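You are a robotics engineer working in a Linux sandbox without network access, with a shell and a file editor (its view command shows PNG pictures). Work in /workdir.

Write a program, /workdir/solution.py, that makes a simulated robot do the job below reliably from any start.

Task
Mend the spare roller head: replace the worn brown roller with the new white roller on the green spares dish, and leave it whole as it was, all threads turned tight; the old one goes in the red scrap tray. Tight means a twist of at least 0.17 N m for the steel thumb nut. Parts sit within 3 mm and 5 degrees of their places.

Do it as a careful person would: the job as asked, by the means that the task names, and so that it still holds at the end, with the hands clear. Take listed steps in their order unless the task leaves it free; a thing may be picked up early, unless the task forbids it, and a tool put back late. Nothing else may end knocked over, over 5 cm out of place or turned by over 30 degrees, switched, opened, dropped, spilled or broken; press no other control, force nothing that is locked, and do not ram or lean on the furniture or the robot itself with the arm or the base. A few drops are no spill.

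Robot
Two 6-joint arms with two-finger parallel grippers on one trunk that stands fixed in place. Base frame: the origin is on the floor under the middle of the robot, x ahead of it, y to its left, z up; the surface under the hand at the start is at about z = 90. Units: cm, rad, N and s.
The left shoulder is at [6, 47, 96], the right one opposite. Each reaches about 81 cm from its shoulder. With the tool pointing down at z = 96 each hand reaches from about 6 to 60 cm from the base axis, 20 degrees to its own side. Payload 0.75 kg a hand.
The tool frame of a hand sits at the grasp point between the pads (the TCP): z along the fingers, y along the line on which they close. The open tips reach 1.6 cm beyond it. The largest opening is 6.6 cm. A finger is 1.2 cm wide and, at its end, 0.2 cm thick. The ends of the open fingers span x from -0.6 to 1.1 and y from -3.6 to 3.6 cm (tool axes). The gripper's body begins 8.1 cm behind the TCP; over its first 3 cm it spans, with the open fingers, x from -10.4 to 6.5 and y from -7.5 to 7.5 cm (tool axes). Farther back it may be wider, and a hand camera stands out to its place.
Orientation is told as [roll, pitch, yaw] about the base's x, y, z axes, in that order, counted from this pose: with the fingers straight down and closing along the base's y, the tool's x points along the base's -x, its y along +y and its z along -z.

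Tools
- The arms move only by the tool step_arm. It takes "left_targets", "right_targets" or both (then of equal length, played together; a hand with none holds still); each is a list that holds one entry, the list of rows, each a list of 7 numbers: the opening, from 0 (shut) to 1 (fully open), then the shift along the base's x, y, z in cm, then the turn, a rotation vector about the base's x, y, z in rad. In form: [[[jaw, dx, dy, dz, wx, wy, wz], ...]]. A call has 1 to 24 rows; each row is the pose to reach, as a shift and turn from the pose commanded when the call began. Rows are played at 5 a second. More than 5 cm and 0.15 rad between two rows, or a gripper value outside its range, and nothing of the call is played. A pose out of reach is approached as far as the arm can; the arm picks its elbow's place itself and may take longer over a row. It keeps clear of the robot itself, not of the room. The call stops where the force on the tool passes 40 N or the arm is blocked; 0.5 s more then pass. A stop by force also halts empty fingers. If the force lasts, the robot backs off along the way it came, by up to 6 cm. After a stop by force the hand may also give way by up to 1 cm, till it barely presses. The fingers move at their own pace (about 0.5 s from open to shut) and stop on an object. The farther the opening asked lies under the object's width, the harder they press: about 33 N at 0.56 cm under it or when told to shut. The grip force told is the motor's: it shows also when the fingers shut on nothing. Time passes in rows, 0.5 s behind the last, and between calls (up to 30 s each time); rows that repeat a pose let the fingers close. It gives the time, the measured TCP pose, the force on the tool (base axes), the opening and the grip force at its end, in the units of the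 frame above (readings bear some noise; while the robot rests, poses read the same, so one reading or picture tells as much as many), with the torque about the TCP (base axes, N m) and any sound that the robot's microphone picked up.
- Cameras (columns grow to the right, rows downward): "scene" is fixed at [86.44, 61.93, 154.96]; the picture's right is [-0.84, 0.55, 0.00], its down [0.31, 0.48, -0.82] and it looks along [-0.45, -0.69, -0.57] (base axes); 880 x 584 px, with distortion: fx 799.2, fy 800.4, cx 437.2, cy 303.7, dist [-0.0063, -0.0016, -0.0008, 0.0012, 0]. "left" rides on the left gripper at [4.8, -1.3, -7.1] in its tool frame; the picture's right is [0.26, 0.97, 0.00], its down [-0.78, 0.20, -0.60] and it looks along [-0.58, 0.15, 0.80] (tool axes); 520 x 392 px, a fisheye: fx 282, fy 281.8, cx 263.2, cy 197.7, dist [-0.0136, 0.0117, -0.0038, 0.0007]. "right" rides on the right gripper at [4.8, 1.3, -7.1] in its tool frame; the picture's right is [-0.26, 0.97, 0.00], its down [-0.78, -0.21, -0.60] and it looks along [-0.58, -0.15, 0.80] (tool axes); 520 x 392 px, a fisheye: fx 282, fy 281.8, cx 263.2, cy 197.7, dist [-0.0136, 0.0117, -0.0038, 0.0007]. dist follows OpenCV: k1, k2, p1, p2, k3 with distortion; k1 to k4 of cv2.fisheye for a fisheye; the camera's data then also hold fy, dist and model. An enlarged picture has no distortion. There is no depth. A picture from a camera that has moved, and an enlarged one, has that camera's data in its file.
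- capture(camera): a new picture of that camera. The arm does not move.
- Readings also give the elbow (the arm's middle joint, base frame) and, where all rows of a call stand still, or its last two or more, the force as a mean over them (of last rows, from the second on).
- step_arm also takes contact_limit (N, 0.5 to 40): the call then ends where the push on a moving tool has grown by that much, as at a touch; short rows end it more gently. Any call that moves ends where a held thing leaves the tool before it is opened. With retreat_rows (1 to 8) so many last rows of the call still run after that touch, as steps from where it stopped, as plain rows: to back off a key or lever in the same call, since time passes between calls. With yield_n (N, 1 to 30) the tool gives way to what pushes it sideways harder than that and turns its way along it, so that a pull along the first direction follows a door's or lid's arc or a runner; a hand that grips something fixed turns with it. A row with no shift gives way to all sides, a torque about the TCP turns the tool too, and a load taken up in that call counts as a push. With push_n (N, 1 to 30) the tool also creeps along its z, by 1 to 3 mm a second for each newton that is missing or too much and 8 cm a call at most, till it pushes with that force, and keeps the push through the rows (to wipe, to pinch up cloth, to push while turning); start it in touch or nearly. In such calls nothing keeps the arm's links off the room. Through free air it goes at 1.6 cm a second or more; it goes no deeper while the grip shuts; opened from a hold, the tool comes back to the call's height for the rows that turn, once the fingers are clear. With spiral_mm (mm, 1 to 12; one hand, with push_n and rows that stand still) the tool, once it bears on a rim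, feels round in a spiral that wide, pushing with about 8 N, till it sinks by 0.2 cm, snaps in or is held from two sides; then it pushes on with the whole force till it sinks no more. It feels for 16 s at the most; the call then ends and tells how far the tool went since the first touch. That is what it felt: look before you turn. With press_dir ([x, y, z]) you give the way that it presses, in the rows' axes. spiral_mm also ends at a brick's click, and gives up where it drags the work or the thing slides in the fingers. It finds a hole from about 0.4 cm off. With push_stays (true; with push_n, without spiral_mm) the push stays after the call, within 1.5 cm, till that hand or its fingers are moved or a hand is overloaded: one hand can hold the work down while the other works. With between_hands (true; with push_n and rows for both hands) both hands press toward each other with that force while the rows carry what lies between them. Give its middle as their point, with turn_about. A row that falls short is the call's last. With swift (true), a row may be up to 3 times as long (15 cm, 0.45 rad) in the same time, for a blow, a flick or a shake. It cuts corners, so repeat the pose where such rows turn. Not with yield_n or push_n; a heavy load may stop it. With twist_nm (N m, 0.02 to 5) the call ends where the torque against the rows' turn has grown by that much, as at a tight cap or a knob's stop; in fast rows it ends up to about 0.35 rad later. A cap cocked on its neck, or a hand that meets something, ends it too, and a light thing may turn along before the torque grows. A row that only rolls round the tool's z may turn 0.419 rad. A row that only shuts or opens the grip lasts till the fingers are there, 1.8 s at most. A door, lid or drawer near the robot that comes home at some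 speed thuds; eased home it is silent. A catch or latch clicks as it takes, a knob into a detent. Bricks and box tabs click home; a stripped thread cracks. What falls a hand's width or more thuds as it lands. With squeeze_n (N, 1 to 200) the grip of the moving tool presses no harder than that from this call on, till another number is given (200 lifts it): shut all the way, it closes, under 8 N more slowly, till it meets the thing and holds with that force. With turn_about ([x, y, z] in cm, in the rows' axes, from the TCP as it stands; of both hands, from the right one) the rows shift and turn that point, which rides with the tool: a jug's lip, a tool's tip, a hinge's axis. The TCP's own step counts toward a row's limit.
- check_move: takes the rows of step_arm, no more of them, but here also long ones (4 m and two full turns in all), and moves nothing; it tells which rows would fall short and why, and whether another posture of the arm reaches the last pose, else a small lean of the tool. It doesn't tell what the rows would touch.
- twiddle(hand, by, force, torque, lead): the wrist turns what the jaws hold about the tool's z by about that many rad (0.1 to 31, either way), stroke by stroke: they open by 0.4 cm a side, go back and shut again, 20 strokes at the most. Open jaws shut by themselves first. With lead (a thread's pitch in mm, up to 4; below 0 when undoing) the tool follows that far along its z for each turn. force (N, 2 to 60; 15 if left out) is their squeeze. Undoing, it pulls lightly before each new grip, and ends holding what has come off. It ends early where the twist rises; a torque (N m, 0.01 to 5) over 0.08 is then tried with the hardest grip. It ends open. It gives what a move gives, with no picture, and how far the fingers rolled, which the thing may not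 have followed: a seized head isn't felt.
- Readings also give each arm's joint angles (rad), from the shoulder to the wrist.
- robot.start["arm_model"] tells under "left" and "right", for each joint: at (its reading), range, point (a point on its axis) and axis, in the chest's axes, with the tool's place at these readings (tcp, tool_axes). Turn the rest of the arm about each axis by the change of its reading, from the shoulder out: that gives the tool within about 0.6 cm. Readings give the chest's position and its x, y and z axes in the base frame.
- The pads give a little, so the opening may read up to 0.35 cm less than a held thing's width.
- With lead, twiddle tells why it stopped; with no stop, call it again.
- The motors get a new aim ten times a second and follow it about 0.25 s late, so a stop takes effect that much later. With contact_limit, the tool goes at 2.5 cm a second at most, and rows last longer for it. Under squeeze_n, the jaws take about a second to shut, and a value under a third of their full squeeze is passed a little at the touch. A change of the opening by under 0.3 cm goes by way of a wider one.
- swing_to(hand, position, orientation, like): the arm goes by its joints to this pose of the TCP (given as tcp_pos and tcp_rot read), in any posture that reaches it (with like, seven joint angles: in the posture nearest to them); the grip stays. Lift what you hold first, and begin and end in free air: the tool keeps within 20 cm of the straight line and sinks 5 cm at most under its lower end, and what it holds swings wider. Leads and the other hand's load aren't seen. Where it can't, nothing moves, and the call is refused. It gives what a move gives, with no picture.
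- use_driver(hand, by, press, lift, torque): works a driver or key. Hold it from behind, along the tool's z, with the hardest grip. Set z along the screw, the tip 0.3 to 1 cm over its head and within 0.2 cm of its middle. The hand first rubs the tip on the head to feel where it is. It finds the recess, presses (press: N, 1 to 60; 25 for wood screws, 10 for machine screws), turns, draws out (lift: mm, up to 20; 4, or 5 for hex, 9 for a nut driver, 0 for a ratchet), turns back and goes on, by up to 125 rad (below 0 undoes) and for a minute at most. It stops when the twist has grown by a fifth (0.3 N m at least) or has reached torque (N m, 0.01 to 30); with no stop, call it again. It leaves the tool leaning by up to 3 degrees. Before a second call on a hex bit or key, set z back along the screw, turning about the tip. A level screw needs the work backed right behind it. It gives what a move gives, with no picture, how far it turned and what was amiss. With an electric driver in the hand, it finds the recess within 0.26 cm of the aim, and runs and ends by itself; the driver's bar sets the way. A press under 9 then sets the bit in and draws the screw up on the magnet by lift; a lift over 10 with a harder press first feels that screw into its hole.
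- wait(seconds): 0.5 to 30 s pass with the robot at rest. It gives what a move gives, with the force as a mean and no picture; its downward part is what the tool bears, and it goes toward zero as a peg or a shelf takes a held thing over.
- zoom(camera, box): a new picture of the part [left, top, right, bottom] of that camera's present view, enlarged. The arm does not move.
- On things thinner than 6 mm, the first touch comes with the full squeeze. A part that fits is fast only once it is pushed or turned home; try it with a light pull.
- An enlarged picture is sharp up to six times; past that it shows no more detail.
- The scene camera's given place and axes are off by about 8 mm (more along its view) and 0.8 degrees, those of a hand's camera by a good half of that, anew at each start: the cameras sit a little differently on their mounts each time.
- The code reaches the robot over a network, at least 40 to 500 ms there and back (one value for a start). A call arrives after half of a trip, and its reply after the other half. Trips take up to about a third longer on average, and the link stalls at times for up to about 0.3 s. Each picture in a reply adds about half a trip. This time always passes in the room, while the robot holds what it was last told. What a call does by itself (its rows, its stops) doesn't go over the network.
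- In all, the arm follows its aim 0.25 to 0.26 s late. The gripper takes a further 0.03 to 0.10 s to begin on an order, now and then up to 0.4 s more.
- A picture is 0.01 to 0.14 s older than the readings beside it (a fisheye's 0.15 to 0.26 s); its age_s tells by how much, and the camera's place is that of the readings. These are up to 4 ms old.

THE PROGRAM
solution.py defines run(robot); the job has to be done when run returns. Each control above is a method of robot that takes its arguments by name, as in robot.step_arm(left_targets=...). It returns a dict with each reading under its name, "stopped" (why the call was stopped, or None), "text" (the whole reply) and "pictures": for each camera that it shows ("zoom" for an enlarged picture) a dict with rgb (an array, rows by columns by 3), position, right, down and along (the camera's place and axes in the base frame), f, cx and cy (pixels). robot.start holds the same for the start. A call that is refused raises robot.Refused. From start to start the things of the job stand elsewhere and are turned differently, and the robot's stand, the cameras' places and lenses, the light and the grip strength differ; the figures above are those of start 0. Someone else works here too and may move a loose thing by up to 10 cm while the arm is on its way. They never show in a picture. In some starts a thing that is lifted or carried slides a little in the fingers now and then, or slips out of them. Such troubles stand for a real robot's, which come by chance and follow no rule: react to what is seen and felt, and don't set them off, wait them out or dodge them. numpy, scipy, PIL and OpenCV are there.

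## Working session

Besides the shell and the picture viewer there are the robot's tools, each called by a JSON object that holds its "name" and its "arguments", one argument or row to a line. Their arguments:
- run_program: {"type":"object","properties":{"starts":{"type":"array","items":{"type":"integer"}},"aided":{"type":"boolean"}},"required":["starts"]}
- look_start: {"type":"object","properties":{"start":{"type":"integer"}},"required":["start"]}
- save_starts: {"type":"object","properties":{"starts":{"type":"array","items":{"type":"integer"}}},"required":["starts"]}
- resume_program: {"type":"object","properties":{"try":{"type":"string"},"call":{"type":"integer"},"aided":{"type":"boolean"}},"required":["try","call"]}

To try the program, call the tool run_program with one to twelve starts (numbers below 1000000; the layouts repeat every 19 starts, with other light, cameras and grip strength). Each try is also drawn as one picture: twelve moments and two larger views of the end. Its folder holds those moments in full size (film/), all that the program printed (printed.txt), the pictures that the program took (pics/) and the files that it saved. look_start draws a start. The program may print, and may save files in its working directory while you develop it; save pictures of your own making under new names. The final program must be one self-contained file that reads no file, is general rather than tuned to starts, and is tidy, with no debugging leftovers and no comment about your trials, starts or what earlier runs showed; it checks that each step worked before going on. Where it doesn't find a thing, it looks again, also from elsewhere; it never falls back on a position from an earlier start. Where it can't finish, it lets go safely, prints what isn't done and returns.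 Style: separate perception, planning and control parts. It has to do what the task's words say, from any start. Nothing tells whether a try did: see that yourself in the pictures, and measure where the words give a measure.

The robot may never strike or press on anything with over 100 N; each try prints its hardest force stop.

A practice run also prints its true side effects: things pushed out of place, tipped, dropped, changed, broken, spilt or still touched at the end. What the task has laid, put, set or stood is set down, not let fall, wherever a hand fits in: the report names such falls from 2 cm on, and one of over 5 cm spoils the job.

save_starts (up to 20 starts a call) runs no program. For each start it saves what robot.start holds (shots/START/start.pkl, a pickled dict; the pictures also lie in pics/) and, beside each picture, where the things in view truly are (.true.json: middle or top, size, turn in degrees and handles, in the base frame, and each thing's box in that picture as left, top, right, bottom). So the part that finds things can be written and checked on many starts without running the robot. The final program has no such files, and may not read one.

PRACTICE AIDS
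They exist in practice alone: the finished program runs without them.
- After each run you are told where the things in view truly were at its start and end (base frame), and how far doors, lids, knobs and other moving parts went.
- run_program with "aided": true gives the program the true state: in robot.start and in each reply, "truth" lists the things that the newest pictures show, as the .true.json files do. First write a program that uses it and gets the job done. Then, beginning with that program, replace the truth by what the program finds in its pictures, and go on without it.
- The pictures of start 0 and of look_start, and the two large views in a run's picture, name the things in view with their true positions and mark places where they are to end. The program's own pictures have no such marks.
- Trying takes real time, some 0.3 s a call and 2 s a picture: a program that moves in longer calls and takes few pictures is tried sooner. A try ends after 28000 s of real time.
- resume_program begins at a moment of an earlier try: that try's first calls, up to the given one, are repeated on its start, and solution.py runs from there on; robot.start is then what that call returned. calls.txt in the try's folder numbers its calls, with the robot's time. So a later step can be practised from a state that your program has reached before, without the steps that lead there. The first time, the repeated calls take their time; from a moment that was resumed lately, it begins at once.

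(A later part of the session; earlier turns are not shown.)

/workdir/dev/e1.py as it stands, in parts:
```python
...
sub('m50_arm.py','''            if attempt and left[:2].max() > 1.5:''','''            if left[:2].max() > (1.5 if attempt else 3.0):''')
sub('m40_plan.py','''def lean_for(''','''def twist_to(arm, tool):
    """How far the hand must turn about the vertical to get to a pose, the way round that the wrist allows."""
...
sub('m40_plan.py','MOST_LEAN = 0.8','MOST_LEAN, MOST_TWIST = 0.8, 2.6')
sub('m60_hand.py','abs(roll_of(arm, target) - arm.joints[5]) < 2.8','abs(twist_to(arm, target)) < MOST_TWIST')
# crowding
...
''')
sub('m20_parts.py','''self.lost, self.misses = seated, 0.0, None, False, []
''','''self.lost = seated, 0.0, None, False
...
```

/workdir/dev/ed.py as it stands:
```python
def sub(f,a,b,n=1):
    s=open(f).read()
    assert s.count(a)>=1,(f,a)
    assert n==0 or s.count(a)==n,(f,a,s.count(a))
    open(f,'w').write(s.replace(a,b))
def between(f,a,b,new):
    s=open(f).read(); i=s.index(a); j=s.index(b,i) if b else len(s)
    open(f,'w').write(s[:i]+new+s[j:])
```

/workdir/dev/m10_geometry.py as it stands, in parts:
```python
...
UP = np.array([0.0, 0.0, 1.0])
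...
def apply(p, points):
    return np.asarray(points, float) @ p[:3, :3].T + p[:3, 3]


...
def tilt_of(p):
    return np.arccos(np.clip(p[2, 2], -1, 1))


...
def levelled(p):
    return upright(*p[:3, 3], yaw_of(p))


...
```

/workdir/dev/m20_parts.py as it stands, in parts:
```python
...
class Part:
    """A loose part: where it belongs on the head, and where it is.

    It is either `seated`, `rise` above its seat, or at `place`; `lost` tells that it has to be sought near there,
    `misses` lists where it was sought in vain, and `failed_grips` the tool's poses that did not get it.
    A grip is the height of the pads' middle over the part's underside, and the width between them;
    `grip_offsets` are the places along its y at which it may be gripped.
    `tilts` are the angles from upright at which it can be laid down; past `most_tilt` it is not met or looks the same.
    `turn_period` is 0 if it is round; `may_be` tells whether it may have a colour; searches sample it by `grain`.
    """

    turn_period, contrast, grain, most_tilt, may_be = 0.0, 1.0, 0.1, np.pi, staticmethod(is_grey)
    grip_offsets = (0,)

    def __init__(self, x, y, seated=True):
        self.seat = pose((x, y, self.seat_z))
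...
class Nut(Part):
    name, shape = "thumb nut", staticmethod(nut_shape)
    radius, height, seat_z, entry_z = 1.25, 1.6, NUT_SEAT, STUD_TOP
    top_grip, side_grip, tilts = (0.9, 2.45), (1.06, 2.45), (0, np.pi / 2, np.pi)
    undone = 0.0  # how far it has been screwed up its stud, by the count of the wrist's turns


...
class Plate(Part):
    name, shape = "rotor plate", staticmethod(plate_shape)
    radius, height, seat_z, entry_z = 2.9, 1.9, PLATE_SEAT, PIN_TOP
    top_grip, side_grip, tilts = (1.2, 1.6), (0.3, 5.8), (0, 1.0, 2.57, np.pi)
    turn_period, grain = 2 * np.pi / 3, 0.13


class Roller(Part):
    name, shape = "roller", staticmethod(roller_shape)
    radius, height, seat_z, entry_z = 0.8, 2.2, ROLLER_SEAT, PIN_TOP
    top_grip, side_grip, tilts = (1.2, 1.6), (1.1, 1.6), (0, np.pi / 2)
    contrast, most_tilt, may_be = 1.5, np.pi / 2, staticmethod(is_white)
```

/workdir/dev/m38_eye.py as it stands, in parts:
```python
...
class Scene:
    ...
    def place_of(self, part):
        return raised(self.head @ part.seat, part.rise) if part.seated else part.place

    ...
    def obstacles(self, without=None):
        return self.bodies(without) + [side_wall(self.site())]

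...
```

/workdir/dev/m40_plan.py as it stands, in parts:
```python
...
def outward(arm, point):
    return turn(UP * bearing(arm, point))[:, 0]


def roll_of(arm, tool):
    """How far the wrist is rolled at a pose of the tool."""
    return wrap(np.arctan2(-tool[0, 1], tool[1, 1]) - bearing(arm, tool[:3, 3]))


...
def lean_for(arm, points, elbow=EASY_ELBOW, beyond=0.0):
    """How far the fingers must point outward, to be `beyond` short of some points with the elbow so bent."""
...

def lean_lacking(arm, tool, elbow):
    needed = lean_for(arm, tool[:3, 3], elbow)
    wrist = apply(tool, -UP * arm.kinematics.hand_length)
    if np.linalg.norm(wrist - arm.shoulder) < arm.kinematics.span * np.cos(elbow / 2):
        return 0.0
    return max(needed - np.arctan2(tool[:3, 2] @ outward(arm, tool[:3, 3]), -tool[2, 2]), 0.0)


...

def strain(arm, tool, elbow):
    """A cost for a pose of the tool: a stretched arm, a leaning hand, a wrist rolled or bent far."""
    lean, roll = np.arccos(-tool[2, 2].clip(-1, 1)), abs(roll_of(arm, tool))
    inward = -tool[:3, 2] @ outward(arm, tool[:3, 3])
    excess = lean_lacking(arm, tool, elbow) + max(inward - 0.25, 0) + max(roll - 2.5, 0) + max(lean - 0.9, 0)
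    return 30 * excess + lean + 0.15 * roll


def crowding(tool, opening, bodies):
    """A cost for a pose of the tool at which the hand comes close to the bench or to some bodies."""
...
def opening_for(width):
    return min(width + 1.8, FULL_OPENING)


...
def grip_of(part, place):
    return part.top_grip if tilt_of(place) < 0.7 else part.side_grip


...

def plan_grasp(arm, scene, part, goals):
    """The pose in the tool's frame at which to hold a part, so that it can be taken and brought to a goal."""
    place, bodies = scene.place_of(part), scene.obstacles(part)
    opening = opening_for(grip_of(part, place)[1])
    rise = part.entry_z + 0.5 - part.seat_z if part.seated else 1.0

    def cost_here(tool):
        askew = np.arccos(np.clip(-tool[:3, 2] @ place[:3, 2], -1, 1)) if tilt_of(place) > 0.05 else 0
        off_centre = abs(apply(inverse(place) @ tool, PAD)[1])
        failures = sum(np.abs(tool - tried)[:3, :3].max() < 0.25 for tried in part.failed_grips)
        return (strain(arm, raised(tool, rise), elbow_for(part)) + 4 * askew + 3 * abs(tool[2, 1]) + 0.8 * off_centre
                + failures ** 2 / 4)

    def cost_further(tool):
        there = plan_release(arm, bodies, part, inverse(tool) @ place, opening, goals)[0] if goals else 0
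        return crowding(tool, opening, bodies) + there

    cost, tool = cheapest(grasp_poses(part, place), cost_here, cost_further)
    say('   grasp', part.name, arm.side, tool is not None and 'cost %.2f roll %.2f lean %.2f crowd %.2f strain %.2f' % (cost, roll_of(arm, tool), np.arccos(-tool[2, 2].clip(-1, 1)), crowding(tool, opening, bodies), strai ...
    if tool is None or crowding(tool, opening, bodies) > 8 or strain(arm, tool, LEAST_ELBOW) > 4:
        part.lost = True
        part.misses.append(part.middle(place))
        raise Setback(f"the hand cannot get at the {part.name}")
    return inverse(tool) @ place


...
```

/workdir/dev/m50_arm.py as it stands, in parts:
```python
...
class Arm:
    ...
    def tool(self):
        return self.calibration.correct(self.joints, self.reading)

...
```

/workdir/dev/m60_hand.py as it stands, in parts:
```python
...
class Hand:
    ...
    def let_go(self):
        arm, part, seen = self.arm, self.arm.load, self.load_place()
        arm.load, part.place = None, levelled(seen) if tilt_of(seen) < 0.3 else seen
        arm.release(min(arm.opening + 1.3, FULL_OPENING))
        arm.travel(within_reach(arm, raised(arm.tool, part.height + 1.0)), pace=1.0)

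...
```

```bash
cd /workdir; cat dev/m50_arm.py
```

```text
# ======================================================================================
# Control: one arm, with its calibration and a servo that allows for joint friction
# ======================================================================================

SHOULDER, ELBOW = 1, 2
FINE_JOINTS = [1, 3, 4, 5]
MOST_ROWS, ROLL_STEP = 24, 0.41
FULL_SQUEEZE = 200


class Setback(Exception):
    """A step did not work as planned."""


class Kinematics:
    def __init__(self, model, chest):
        self.moving = [i for i, (low, high) in enumerate(model["range"]) if high > low]
        self.home = np.array(model["at"])[self.moving]
        self.limits = np.array(model["range"])[self.moving]
        self.points = apply(chest, np.array(model["point"])[self.moving])
        self.axes = unit(np.array(model["axis"])[self.moving] @ chest[:3, :3].T)
        self.tool = chest @ pose(model["tcp"], Rotation.from_matrix(np.transpose(model["tool_axes"])).as_matrix())
        self.shoulder = self.points[SHOULDER]
        self.hand_length = np.linalg.norm(self.tool[:3, 3] - self.points[4])
        self.span = (np.linalg.norm(self.points[ELBOW] - self.shoulder)
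                     + np.linalg.norm(self.points[4] - self.points[ELBOW]))

    def forward(self, joints):
        """The tool's pose and its Jacobian."""
        chain, points, axes = np.eye(4), [], []
        for point, axis, rotation in zip(self.points, self.axes, turn(self.axes * (joints - self.home)[:, None])):
            points.append(apply(chain, point))
            axes.append(chain[:3, :3] @ axis)
            chain = chain @ pose(point - rotation @ point, rotation)
        tool = chain @ self.tool
        return tool, np.c_[np.cross(axes, tool[:3, 3] - np.array(points)), axes].T

    def solve(self, target, joints, rounds=30):
        """Joint angles near the given ones that bring the tool to a pose, or as close as they can."""
        scale = np.array([1, 1, 1, 20, 20, 20.0])
        for _ in range(rounds):
            tool, jacobian = self.forward(joints)
            error, jacobian = pose_error(target, tool) * scale, jacobian * scale[:, None]
            if np.abs(error).max() < 1e-3:
                break
            step = np.linalg.solve(jacobian.T @ jacobian + 0.1 * np.eye(6), jacobian.T @ error)
            joints = (joints + step / max(1, np.abs(step).max() / 0.3)).clip(*self.limits.T)
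        return joints


class Calibration:
    """Where the tool truly is for a reading: joint offsets, a shift of the base and of the tool."""

    SPREAD = np.r_[0.01, 0.01, 0.01, 0.04, 0.04, 0.04, 1.0, 1.0, 0.4, 0.005, 0.005, 0.02,
                   0.05, 0.05, 0.08, 0.003, 0.003, 0.003]
    NOISE = np.diag(np.r_[[0.03] * 3, [0.002] * 3] ** 2)

    def __init__(self, kinematics):
        self.kinematics = kinematics
        self.state, self.covariance, self.lessons = np.zeros(18), np.diag(self.SPREAD ** 2), 0

    def correct(self, joints, reading, state=None):
        state = self.state if state is None else state
        bent = self.kinematics.forward(joints + state[:6])[0] @ inverse(self.kinematics.forward(joints)[0])
        return nudge(state[6:12]) @ bent @ reading @ nudge(state[12:])

    def slope(self, joints, reading):
        back = inverse(self.correct(joints, reading))
        return np.array([as_vector(back @ self.correct(joints, reading, self.state + 1e-5 * axis)) * 1e5
                         for axis in np.eye(18)]).T

    def learn(self, joints, reading, seen, covariance):
        self.covariance = self.covariance + np.diag((0.03 * self.SPREAD) ** 2)
        slope = self.slope(joints, reading)
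        gain = self.covariance @ slope.T @ np.linalg.inv(slope @ self.covariance @ slope.T + covariance + self.NOISE)
        self.state = self.state + gain @ as_vector(inverse(self.correct(joints, reading)) @ seen)
        self.covariance = (np.eye(18) - gain @ slope) @ self.covariance
        self.lessons += 1


class Link:
    """The robot, and its latest readings."""

    def __init__(self, robot):
        self.robot, self.readings = robot, robot.start

    def call(self, name, **arguments):
        try:
            reply = getattr(self.robot, name)(**arguments)
        except self.robot.Refused as refusal:
            raise Setback(f"{name} was refused: {refusal}") from refusal
        if "left_tcp_pos" in reply:
            self.readings = reply
        return reply


class Friction:
    """A joint moves once its command leads it by `sag` plus or minus `play`; both are learnt on the way."""

    NOISE = np.array([0.0015, 0.002, 0.001, 0.0015, 0.002, 0.004])
    STRETCH_NOISE = np.array([0, 0.0009, 0.0018, 0, 0.0009, 0])
    DRIFT = np.array([0.002, 0.015, 0.015, 0.002, 0.004, 0.002])
    MOST_SAG = np.array([0.01, 0.04, 0.03, 0.01, 0.02, 0.01])

    def __init__(self):
        self.sag, self.play = np.zeros(6), np.array([0.0045, 0.012, 0.009, 0.0015, 0.002, 0.002])
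        self.covariance = np.array([np.diag([sag, 0.4 * play]) ** 2 for sag, play in zip(self.DRIFT + 0.003, self.play)])

    def lead(self, direction):
        return self.sag + direction * self.play

    def learn(self, lead, moved, direction, elbow):
        noise = self.NOISE + self.STRETCH_NOISE / np.sin(elbow / 2)
        self.covariance[:, 0, 0] += self.DRIFT ** 2 * (np.abs(moved[1:5]).sum() + 0.002)
        for joint in np.flatnonzero((moved * direction > 0.004) & (np.abs(direction) > 0.9)):
            slope, covariance = np.array([1, direction[joint]]), self.covariance[joint]
            gain = covariance @ slope / (slope @ covariance @ slope + noise[joint] ** 2)
            step = gain * np.clip((lead - self.lead(direction))[joint], -0.02, 0.02)
            self.sag[joint] += step[0]
            self.play[joint] = max(self.play[joint] + step[1], 0.0005)
            self.covariance[joint] = covariance - np.outer(gain, slope) @ covariance
        slack = self.play + 2 * noise
        self.sag = self.sag.clip(lead - slack, lead + slack).clip(-self.MOST_SAG, self.MOST_SAG)


class Arm:
    """`aim` is the commanded pose, `reading` the measured one and `tool` the calibrated one.

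    `mount` is the tool's pose in its camera's frame; `hold` is the pose of the `load` in the tool's frame.
    """

    def __init__(self, link, side):
        start = link.robot.start
        self.link, self.side = link, side
        chest = pose(start["chest position"], np.transpose(start["chest axes"]))
        self.kinematics = Kinematics(start["arm_model"][side], chest)
        self.calibration, self.friction = Calibration(self.kinematics), Friction()
        self.aim, self.aim_known, self.jaw = self.reading, False, FULL_OPENING
        self.lens = Picture(start["pictures"][side])
        self.mount = inverse(self.lens.place) @ self.reading
        self.load = self.hold = self.held_width = None

    def value(self, name):
        return np.array(self.link.readings[f"{self.side}_{name}"], float)

    @property
    def joints(self):
        return self.value("joint angles")[self.kinematics.moving]

    @property
    def reading(self):
        return pose(self.value("tcp_pos"), Rotation.from_euler("xyz", self.value("tcp_rot")).as_matrix() @ TOOL_DOWN)

    @property
    def opening(self):
        return float(self.value("gripper_width"))

    @property
    def tool(self):
        return self.calibration.correct(self.joints, self.reading)

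    @property
    def camera(self):
        return self.tool @ inverse(self.mount)

    @property
    def shoulder(self):
        return apply(nudge(self.calibration.state[6:12]), self.kinematics.shoulder)

    def has_lost_load(self):
        return self.load is not None and self.opening < self.held_width - 0.7

    def reading_at(self, joints):
        return self.kinematics.forward(joints)[0] @ inverse(self.kinematics.forward(self.joints)[0]) @ self.reading

    def joints_at(self, reading, near=None):
        model = reading @ inverse(self.reading) @ self.kinematics.forward(self.joints)[0]
        return self.kinematics.solve(model, self.joints if near is None else near)

    def joints_for(self, target, near=None):
        """The joint angles, as they would read, at which the tool truly has a pose."""
        joints = self.joints if near is None else near
        for _ in range(3):
            reading = self.reading_at(joints)
            joints = self.joints_at(target @ inverse(self.calibration.correct(joints, reading)) @ reading, joints)
        return joints

    def follow(self, start, target, joints):
        """The joint angles at the end of a straight way, from those at its start."""
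        for step in course(start, target, 10, 0.5):
            joints = self.joints_for(step, joints)
        error = pose_error(target, self.calibration.correct(joints, self.reading_at(joints)))
        if np.linalg.norm(error[:3]) > 2 or np.linalg.norm(error[3:]) > 0.2:
            raise Setback(f"the {self.side} arm cannot reach its aim")
        return joints

    def capture(self, contrast=1.0):
        return Picture(self.link.call("capture", camera=self.side)["pictures"][self.side], contrast)

    def zoom(self, point, radius, contrast=1.0):
        """An enlarged picture of a ball around a point, which is given in the camera's frame."""
        lens = self.lens
        half = np.clip(lens.focal[0] * radius / np.linalg.norm(point), 45, 150)
        middle = lens.project(np.asarray(point)).clip(half, np.array([lens.width, lens.height]) - half)
        box = [int(v) for v in (*(middle - half), *(middle + half))]
        return Picture(self.link.call("zoom", camera=self.side, box=box)["pictures"]["zoom"], contrast)

    def swing(self, target):
        """Go by the joints to a pose as read, which also makes the commanded pose known."""
        angles = Rotation.from_matrix(target[:3, :3] @ TOOL_DOWN).as_euler("xyz")
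        self.link.call("swing_to", hand=self.side, position=target[:3, 3].tolist(), orientation=angles.tolist(),
                       like=self.value("joint angles").tolist())
        self.aim, self.aim_known = target, True

    def send(self, aims, jaws=None, **options):
        """Play commanded poses as rows; tell why the call was stopped, if it was."""
        jaws = [self.jaw] * len(aims) if jaws is None else jaws
        rows = [[min(jaw / FULL_OPENING, 1.0), *pose_error(aim, self.aim).tolist()] for jaw, aim in zip(jaws, aims)]
        for before, row in zip(rows, rows[1:]):
            if np.linalg.norm(np.subtract(row[4:], before[4:])) > np.pi:
                row[4:] = (row[4:] - 2 * np.pi * unit(np.array(row[4:]))).tolist()
        lead = pose_error(self.aim, self.reading)
        stopped = self.link.call("step_arm", **{f"{self.side}_targets": [rows]}, **options)["stopped"]
        self.aim, self.jaw = aims[-1], jaws[-1]
        behind = pose_error(self.aim, self.reading)
        if not stopped and (np.linalg.norm(behind[:3]) > 5 or np.linalg.norm(behind[3:]) > 0.3):
            stopped = "held up short of its aim"
        if stopped:
            self.aim, self.aim_known = shifted(self.reading, lead), False
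        return stopped

    def move(self, aims, jaws=None, **options):
        """Like `send`, for rows that nothing should stop."""
        stopped = self.send(aims, jaws, **options)
        if stopped:
            raise Setback(f"the {self.side} arm was {stopped}")

    def shut(self):
        self.move([self.aim], [0.0], squeeze_n=FULL_SQUEEZE)

    def release(self, opening):
        """Take the strain off the joints, then open."""
        rest = self.aim_for(np.zeros(6))
        self.send([rest] * 3, [self.jaw, self.jaw, opening])

    def travel(self, *targets, pace=3.5, free=True):
        """Go straight from pose to pose at `pace` cm a row; `free` tells that nothing is touched on the way."""
        aims, goal = [self.aim], self.joints
        for start, target in zip((self.tool, *targets), targets):
            before, goal = goal, self.follow(start, target, goal)
            way = pose_error(self.reading_at(goal), self.reading_at(before))
            direction = np.tanh(np.linalg.lstsq(self.kinematics.forward(goal)[1], way, rcond=None)[0] / 0.008)
            end = self.reading_at(goal + self.friction.lead(direction))
            aims += [*course(aims[-1], end, pace), end]
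        for first in range(1, len(aims), MOST_ROWS):
            self.move(aims[first:first + MOST_ROWS])
        if free:
            self.learn_friction(before, direction)

    def learn_friction(self, before, direction):
        self.friction.learn(self.joints_at(self.aim) - self.joints, self.joints - before, direction, self.joints[ELBOW])

    def command_for(self, change):
        """The command that turns some joints by small angles, and leaves the others in the middle of their play."""
        return self.joints + change + self.friction.lead(np.tanh(change / 0.003))

    def aim_for(self, change):
        return self.reading_at(self.command_for(change))

    def steer(self, change, free=True):
        before, end = self.joints, self.aim_for(change)
        # The robot ignores an aim that is very close to the last one; a slight roll makes it count.
        self.move(course(self.aim, end, 0.7, 0.1)[:-1] + [end @ upright(0, 0, 0, 0.015), end])
        if free:
            self.learn_friction(before, np.tanh(change / 0.003))

    def fine_change(self, shift, point=PAD, yaw=0.0):
        """The turn of shoulder and wrist alone that shifts a point of the tool and yaws it."""
        tool, jacobian = self.kinematics.forward(self.joints)
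        jacobian[:3] += np.cross(jacobian[3:].T, tool[:3, :3] @ point).T
        change = np.zeros(6)
        change[FINE_JOINTS] = np.linalg.solve(jacobian[np.ix_([0, 1, 2, 5], FINE_JOINTS)], [*shift, yaw])
        return change

    def correction(self, target, point):
        """The turn of the joints towards a pose. Small errors are left to shoulder and wrist: the rest stay stuck."""
        error = pose_error(target @ pose(point), self.tool @ pose(point))
        if np.linalg.norm(error[:2]) > 0.4 or np.linalg.norm(error[3:5]) > 0.025:
            return self.joints_for(target) - self.joints
        return self.fine_change(0.8 * error[:3] * (1, 1, abs(error[2]) > 0.07), point, error[5])

    def settle(self, target, point=PAD, across=0.12, height=0.12, yaw=0.03, tries=5):
        """Bring a point of the tool to where a pose puts it."""
        for attempt in range(tries + 1):
            error = pose_error(target @ pose(point), self.tool @ pose(point))
            left = np.abs([np.linalg.norm(error[:2]), error[2], np.linalg.norm(error[3:5]), error[5]])
            say('      s',error[:3],np.degrees(error[3:]),'j2 %.2f'%self.joints[2],self.friction.sag[1:3]*1e3,self.friction.play[1:3]*1e3)
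            if left[:2].max() > (1.5 if attempt else 3.0):
                raise Setback(f"the {self.side} arm does not get to its aim")
            if attempt == tries or (left < (across, height, 0.035, yaw)).all():
                return
            self.steer(self.correction(target, point))

    def press(self, point, depth):
        """Command a point of the tool down by `depth`; return how far it went."""
        before = apply(self.tool, point)[2]
        self.steer(self.fine_change(-UP * depth, point), free=False)
        return before - apply(self.tool, point)[2]

    def feel_around(self, point, goal, radius):
        """Press a point of the tool towards a goal below it while the wrist draws a spiral around that goal."""
        base = self.joints + self.friction.lead(np.eye(6)[SHOULDER])
        shift = goal - apply(self.tool, point)
        share = np.sqrt(np.arange(1, 17) / 16)
        turns = radius * share * np.exp(5j * np.pi * share)
        offsets = np.r_[0, 0, turns, turns[-1] * np.array([0.6j, -0.4, -0.2j, 0])]
        shifts = [shift * (1, 1, 0.5)] + [shift + (z.real, z.imag, 0) for z in offsets]
        self.move([self.reading_at(base + self.fine_change(step, point)) for step in shifts])

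    def rolled(self, command, angle, step=ROLL_STEP):
        """Aims that roll the wrist on from commanded joint angles, anticlockwise from above, about the pads."""
        count = int(abs(angle) / step) + 1
        start, aims = apply(self.reading_at(command), PAD), []
        for k in range(1, count + 1):
            joints = command + np.eye(6)[5] * angle * k / count
            drift = apply(self.reading_at(joints), PAD) - start
            aims.append(self.reading_at(joints - self.fine_change(drift)))
        return aims
```

```bash
cd /workdir/dev; (timeout 200 python t17.py 1 60 > ../v/o1.txt 2>&1 &) ; timeout 200 python t17.py 2 60 > ../v/o2.txt 2>&1; sleep 8; head -40 ../v/o1.txt | cut -c1-200; tail -14 ../v/o2.txt | cut -c1-200; head -5 t17.py
```

```text
031_start20 new roller 1.57 [ 7.8 13.7  0. ] gap 0.8 7 loop
        grasp new roller left cost 6.65 roll -0.27 lean 0.29 crowd 1.21 strain 0.34
        spot cost 0.21 [40.4 26.8 90. ]
        release cost 5.05 roll -0.25 tilt 1.57
        grasp new roller left cost 4.89 roll -0.26 lean 0.49 crowd 0.04 strain 0.53
        spot cost 0.10 [40.4 26.8 90. ]
        release cost 5.25 roll 0.01 tilt 1.57
        grasp new roller left cost 4.82 roll 0.01 lean 0.69 crowd 0.59 strain 0.69
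        spot cost 0.10 [40.  26.8 90. ]
        release cost 5.79 roll 0.01 tilt 1.57
031_start28 new roller 1.57 [  7.2 -20.5   0. ] gap 0.6 1 the right arm cannot reach its aim
('cover', np.int64(0)) Counter({1: 3})
('new roller', np.float64(1.6)) Counter({2: 4, 'X': 2, 1: 1})
('rotor plate', np.float64(1.0)) Counter({1: 3, 2: 1})
('rotor plate', np.float64(2.6)) Counter({3: 2, 2: 2})
('rotor plate', np.float64(3.1)) Counter({3: 4})
('thumb nut', np.float64(1.6)) Counter({3: 2, 4: 1, 1: 1, 2: 1})
('thumb nut', np.float64(3.1)) Counter({3: 7, 4: 1, 2: 1})
Counter({'travel': 760, 'limit0': 759, 'maxt': 3.6790175437927246, 'guard': 1})
right [ 45. -24. 103.] [ 0.72  0.41 -0.56] -0.01 [ 45. -24. 112.] [ 0.02  0.01 -1.  ] -0.38 [ 0.54 -0.14  2.14 -3.05 -0.17  3.05]
        release cost 4.93 roll 0.11 tilt 1.57
        grasp thumb nut left cost 4.66 roll 0.12 lean 0.59 crowd 0.13 strain 0.61
        spot cost 0.09 [50. 30. 90.]
        release cost 5.32 roll 0.11 tilt 1.57
('cover', np.int64(0)) Counter({1: 3, 'X': 1})
('new roller', np.float64(1.6)) Counter({'X': 5, 1: 2, 5: 1, 3: 1})
('rotor plate', np.float64(1.0)) Counter({1: 1})
('rotor plate', np.float64(2.6)) Counter({3: 1})
('rotor plate', np.float64(3.1)) Counter({3: 2})
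('thumb nut', np.float64(1.6)) Counter({'X': 3, 2: 3, 1: 2, 4: 1, 3: 1})
('thumb nut', np.float64(3.1)) Counter({'X': 3, 2: 2, 3: 2})
Counter({'travel': 869, 'limit0': 865, 'maxt': 3.9327309131622314, 'limit1': 2, 'guard': 2})
left [57.  5. 92.] [ 0.31 -0.22 -0.92] -2.37 [57.  5. 93.] [ 0.38 -0.28 -0.88] -2.4 [ 0.71  1.22  0.03 -0.06  1.54 -2.33]
right [57. -3. 96.] [ 0.68 -0.07 -0.73] 2.24 [57. -2. 92.] [ 0.62 -0.12 -0.77] 2.23 [ 0.89  1.22  0.03 -0.61  1.43 -2.11]
exec(open('dbg.py').read())
import time,collections,copy
LOGS=[]
def say(*a): LOGS.append(a)
rng=np.random.default_rng(int(sys.argv[1]))
```

```bash
cd /workdir/dev; sed -n '/^class Scene/,$p' m36_view.py; grep -n "def room" -A12 m*.py | cut -c1-170
```

```text
m10_geometry.py:214:def room(points, bodies):
m10_geometry.py-215-    """How far each point is from the nearest of some bodies, given as (solids, pose)."""
m10_geometry.py-216-    distances = []
m10_geometry.py-217-    for solids, place in bodies:
m10_geometry.py-218-        local = apply(inverse(place), points)
m10_geometry.py-219-        distances += [solid.distance(local) for solid in solids]
m10_geometry.py-220-    return np.min(distances, axis=0)
m10_geometry.py-221-
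m10_geometry.py-222-
m10_geometry.py-223-def visible_edges(solids, place, others, spacing):
m10_geometry.py-224-    """Points and tangents, in the body's frame, of the edges that a camera at the origin sees.
m10_geometry.py-225-
m10_geometry.py-226-    `others` lists (solids, pose in the camera's frame, margin) of what may stand in front.
```

```bash
cd /workdir/dev; grep -n "class Scene" m*.py; sed -n '/^class Scene/,/^class Eye/p' m38_eye.py; sed -n 1,60p m36_view.py
```

```text
m38_eye.py:8:class Scene:
class Scene:
    """Poses are in the base frame, as the calibrated arms know it."""

    def __init__(self):
        self.head, self.head_lost, self.head_touched = None, True, False
        self.tray = None
        self.bare = np.zeros(CELLS.shape[:2], bool)
        self.nuts = [Nut(0, STUD_Y), Nut(0, -STUD_Y)]
        self.cover, self.plate = Cover(0, 0), Plate(0, 0)
        self.rollers = [Roller(*pin) for pin in PINS]
        self.worn, self.new = None, Roller(0, 0, seated=False)
        self.new.name, self.new.lost = "new roller", True
        self.parts = [*self.nuts, self.cover, self.plate, *self.rollers, self.new]

    def place_of(self, part):
        return raised(self.head @ part.seat, part.rise) if part.seated else part.place

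    def head_solids(self, without=None):
        return head_shape() + [solid for part in self.parts if part.seated and part is not without
                               for solid in part.shape(*(part.seat[:3, 3] + UP * part.rise))]

    def lying_about(self, without=None):
        return [part for part in self.parts
                if not part.seated and not part.lost and part.place is not None and part is not without]

    def bodies(self, without=None):
        """All that stands on the bench, as (solids, pose)."""
        bodies = [(part.shape(), part.place) for part in self.lying_about(without)]
        if self.tray is not None:
            bodies.append((tray_walls(), self.tray))
        return bodies + [(self.head_solids(without), self.head)]

    def site(self):
        return BENCH_MIDDLE if self.head is None else self.head[:3, 3]

    def obstacles(self, without=None):
        return self.bodies(without) + [side_wall(self.site())]

    def bench(self):
        """The cells of the bench as far as it has been seen, and a little beyond."""
        return surrounded_by(largest_patch(share_near(self.bare, 1.0) > 0.95), 3.0)

    def stands(self, part):
        """Tell whether a part is seated or upright on the bench."""
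        return part.seated or (tilt_of(part.place) < 0.08 and part.place[2, 3] < BENCH_Z + 1.2)

    def in_tray(self, part):
        if part not in self.lying_about() or self.tray is None:
            return False
        return (np.abs(apply(inverse(self.tray), part.middle(part.place))[:2]) < (3.2, 4.2)).all()


class Eye:


# ======================================================================================
# Perception: the bench as seen from above, and the search for things on it
# ======================================================================================

CELL = 0.4
CELLS = np.stack(np.meshgrid(np.arange(14, 72, CELL), np.arange(-56, 68, CELL), [BENCH_Z], indexing="ij"), -1)[:, :, 0]


def share_near(mask, radius):
    """For each cell, the share of the cells around it that the mask holds."""
    steps = np.arange(-int(radius / CELL), int(radius / CELL) + 1) * CELL
    kernel = (np.hypot(steps, steps[:, None]) <= radius).astype(np.float32)
    return cv2.filter2D(mask.astype(np.float32), -1, kernel / kernel.sum(), borderType=cv2.BORDER_CONSTANT)


def cell_of(points):
    return tuple(((points - CELLS[0, 0])[..., :2] / CELL).round().astype(int).clip(0, np.array(CELLS.shape[:2]) - 1).T)


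def distance_to(point):
    return np.linalg.norm(CELLS[..., :2] - np.asarray(point)[:2], axis=-1)


def peaks(score, least, apart, most):
    """The cells, best first and some way apart, where a score exceeds `least`."""
    found = []
    while len(found) < most and score.max() > least:
        found.append(CELLS[np.unravel_index(score.argmax(), score.shape)])
        score = np.where(distance_to(found[-1]) < apart, -np.inf, score)
    return found


def surrounded_by(mask, margin):
    """The cells within a margin of a mask's convex hull."""
    inside = np.zeros(mask.shape, np.uint8)
    if mask.any():
        cv2.fillConvexPoly(inside, cv2.convexHull(cv2.findNonZero(mask.astype(np.uint8))), 1)
    return share_near(inside, margin) > 0.001


def largest_patch(mask):
    labels = cv2.connectedComponents(mask.astype(np.uint8))[1]
    return mask & (labels == np.bincount(labels[mask], minlength=1).argmax())


def is_red(rgb):
    red, green, blue = np.moveaxis(rgb.astype(np.float32), -1, 0)
    return (red > 1.5 * green) & (red > 1.5 * blue) & (red > 70)


class View:
    """A picture taken from the pose `camera`, laid out on the bench's cells; `others` may hide things in it."""

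    def __init__(self, picture, camera, others):
        self.picture, self.camera, self.others = picture, camera, others
        points = apply(inverse(camera), CELLS)
        pixels = picture.project(points)
        near = picture.contains(pixels) & (np.linalg.norm(points, axis=-1) < 1.8 * (camera[2, 3] - BENCH_Z))
```

```bash
cd /workdir/dev; cat > /tmp/e.py <<'EOF'
from ed import *
sub('m20_parts.py','''(0.9, 2.45), (1.06, 2.45), (0, np.pi / 2, np.pi)''','''(0.9, 2.45), (1.06, 2.45), (0, 0.15, 0.3, 1.57, 1.85, np.pi)''')
sub('m20_parts.py','''(1.2, 1.6), (1.1, 1.6), (0, np.pi / 2)''','''(1.2, 1.6), (1.1, 1.6), (0, 0.15, 0.3, 1.57)''')
sub('m20_parts.py','''(1.2, 1.6), (0.3, 5.8), (0, 1.0, 2.57, np.pi)''','''(1.2, 1.6), (0.3, 5.8), (0, 0.5, 1.0, 2.57, np.pi)''')
sub('m20_parts.py','''`tilts` are the angles from upright at which it can be laid down;''','''`tilts` are the angles from upright at which it can be let go;''')
sub('m60_hand.py','''levelled(seen) if tilt_of(seen) < 0.3 else seen''','''levelled(seen) if tilt_of(seen) < 0.6 else seen''')
sub('m40_plan.py','''def strain(arm, tool, elbow):
    """A cost for a pose of the tool: a stretched arm, a leaning hand, a wrist rolled or bent far."""
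    lean, roll = np.arccos(-tool[2, 2].clip(-1, 1)), abs(roll_of(arm, tool))
    inward = -tool[:3, 2] @ outward(arm, tool[:3, 3])
    excess = lean_lacking(arm, tool, elbow) + max(inward - 0.25, 0) + max(roll - 2.5, 0) + max(lean - 0.9, 0)
    return 30 * excess + lean + 0.15 * roll
''','''def strain(arm, tool, elbow):
    """A cost for a pose of the tool: a stretched arm, a leaning hand, a wrist rolled far, bent far or straight."""
    lean, roll, out = np.arccos(-tool[2, 2].clip(-1, 1)), abs(roll_of(arm, tool)), outward_lean(arm, tool)
    wrist = wrist_offset(arm, tool)
    distance = np.linalg.norm(wrist)
    forearm_lean = np.arccos(-wrist[2] / distance) - np.arccos(min(distance / arm.kinematics.span, 1))
    excess = np.array([-out - 0.25, out - forearm_lean + 0.3, roll - 2.5, lean - 0.9]).clip(0).sum()
    return 30 * (lean_lacking(arm, tool, elbow) + excess) + lean + 0.15 * roll
''')
sub('m40_plan.py','''def lean_lacking(arm, tool, elbow):
    needed = lean_for(arm, tool[:3, 3], elbow)
    wrist = apply(tool, -UP * arm.kinematics.hand_length)
    if np.linalg.norm(wrist - arm.shoulder) < arm.kinematics.span * np.cos(elbow / 2):
        return 0.0
    return max(needed - np.arctan2(tool[:3, 2] @ outward(arm, tool[:3, 3]), -tool[2, 2]), 0.0)
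''','''def outward_lean(arm, tool):
    return np.arctan2(tool[:3, 2] @ outward(arm, tool[:3, 3]), -tool[2, 2])


def wrist_offset(arm, tool):
    return tool[:3, 3] - arm.kinematics.hand_length * tool[:3, 2] - arm.shoulder


def lean_lacking(arm, tool, elbow):
    if np.linalg.norm(wrist_offset(arm, tool)) < arm.kinematics.span * np.cos(elbow / 2):
        return 0.0
    return max(lean_for(arm, tool[:3, 3], elbow) - outward_lean(arm, tool), 0.0)
''')
between('m40_plan.py','def plan_grasp(','    def cost_here','''def best_grasp(arm, scene, part, goals=()):
    """The cost and the tool's pose of the best way to take a part and bring it to a goal; None if there is no way."""
    place, bodies = scene.place_of(part), scene.obstacles(part)
    opening = opening_for(grip_of(part, place)[1])
    rise = part.entry_z + 0.5 - part.seat_z if part.seated else 1.0

''')
EOF
cat ed.py; PYTHONPATH=. python /tmp/e.py; grep -n "def best_grasp" -A32 m40_plan.py | cut -c1-150; grep -n "def levelled" -A6 m10_geometry.py; grep -n "def outward" -A3 m40_plan.py
```

```text
def sub(f,a,b,n=1):
    s=open(f).read()
    assert s.count(a)>=1,(f,a)
    assert n==0 or s.count(a)==n,(f,a,s.count(a))
    open(f,'w').write(s.replace(a,b))
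def between(f,a,b,new):
    s=open(f).read(); i=s.index(a); j=s.index(b,i) if b else len(s)
    open(f,'w').write(s[:i]+new+s[j:])
238:def best_grasp(arm, scene, part, goals=()):
239-    """The cost and the tool's pose of the best way to take a part and bring it to a goal; None if there is no way."""
240-    place, bodies = scene.place_of(part), scene.obstacles(part)
241-    opening = opening_for(grip_of(part, place)[1])
242-    rise = part.entry_z + 0.5 - part.seat_z if part.seated else 1.0
243-
244-    def cost_here(tool):
245-        askew = np.arccos(np.clip(-tool[:3, 2] @ place[:3, 2], -1, 1)) if tilt_of(place) > 0.05 else 0
246-        off_centre = abs(apply(inverse(place) @ tool, PAD)[1])
247-        failures = sum(np.abs(tool - tried)[:3, :3].max() < 0.25 for tried in part.failed_grips)
248-        return (strain(arm, raised(tool, rise), elbow_for(part)) + 4 * askew + 3 * abs(tool[2, 1]) + 0.8 * off_centre
249-                + failures ** 2 / 4)
250-
251-    def cost_further(tool):
252-        there = plan_release(arm, bodies, part, inverse(tool) @ place, opening, goals)[0] if goals else 0
253-        return crowding(tool, opening, bodies) + there
254-
255-    cost, tool = cheapest(grasp_poses(part, place), cost_here, cost_further)
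256-    say('   grasp', part.name, arm.side, tool is not None and 'cost %.2f roll %.2f lean %.2f crowd %.2f strain %.2f' % (cost, roll_of(arm, tool), 
257-    if tool is None or crowding(tool, opening, bodies) > 8 or strain(arm, tool, LEAST_ELBOW) > 4:
258-        part.lost = True
259-        part.misses.append(part.middle(place))
260-        raise Setback(f"the hand cannot get at the {part.name}")
261-    return inverse(tool) @ place
262-
263-
264-def spot_costs(scene, part):
265-    """For each cell, a cost for putting a part down there: it wants bare bench and room on all sides."""
266-    covered = 1 - share_near(scene.bare, part.radius + 1.5)
267-    space = room(CELLS + UP * 0.5, scene.bodies(part)) - part.radius
268-    cramped = np.maximum(3.5 - space, 0) ** 2 + 2 * (1 - share_near(scene.bare, part.radius + 6))
269-    return 20 * covered + cramped + 20 * ~scene.bench()
270-
89:def levelled(p):
90-    return upright(*p[:3, 3], yaw_of(p))
91-
92-
93-def course(start, end, pace, swivel=0.125):
94-    """Poses of the tool in a straight line, `pace` and `swivel` apart at most: its z swings, and it rolls about that."""
95-    axis = np.cross(start[:3, 2], end[:3, 2])
18:def outward(arm, point):
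19-    return turn(UP * bearing(arm, point))[:, 0]
20-
21-
--
46:def outward_lean(arm, tool):
47-    return np.arctan2(tool[:3, 2] @ outward(arm, tool[:3, 3]), -tool[2, 2])
48-
49-
```

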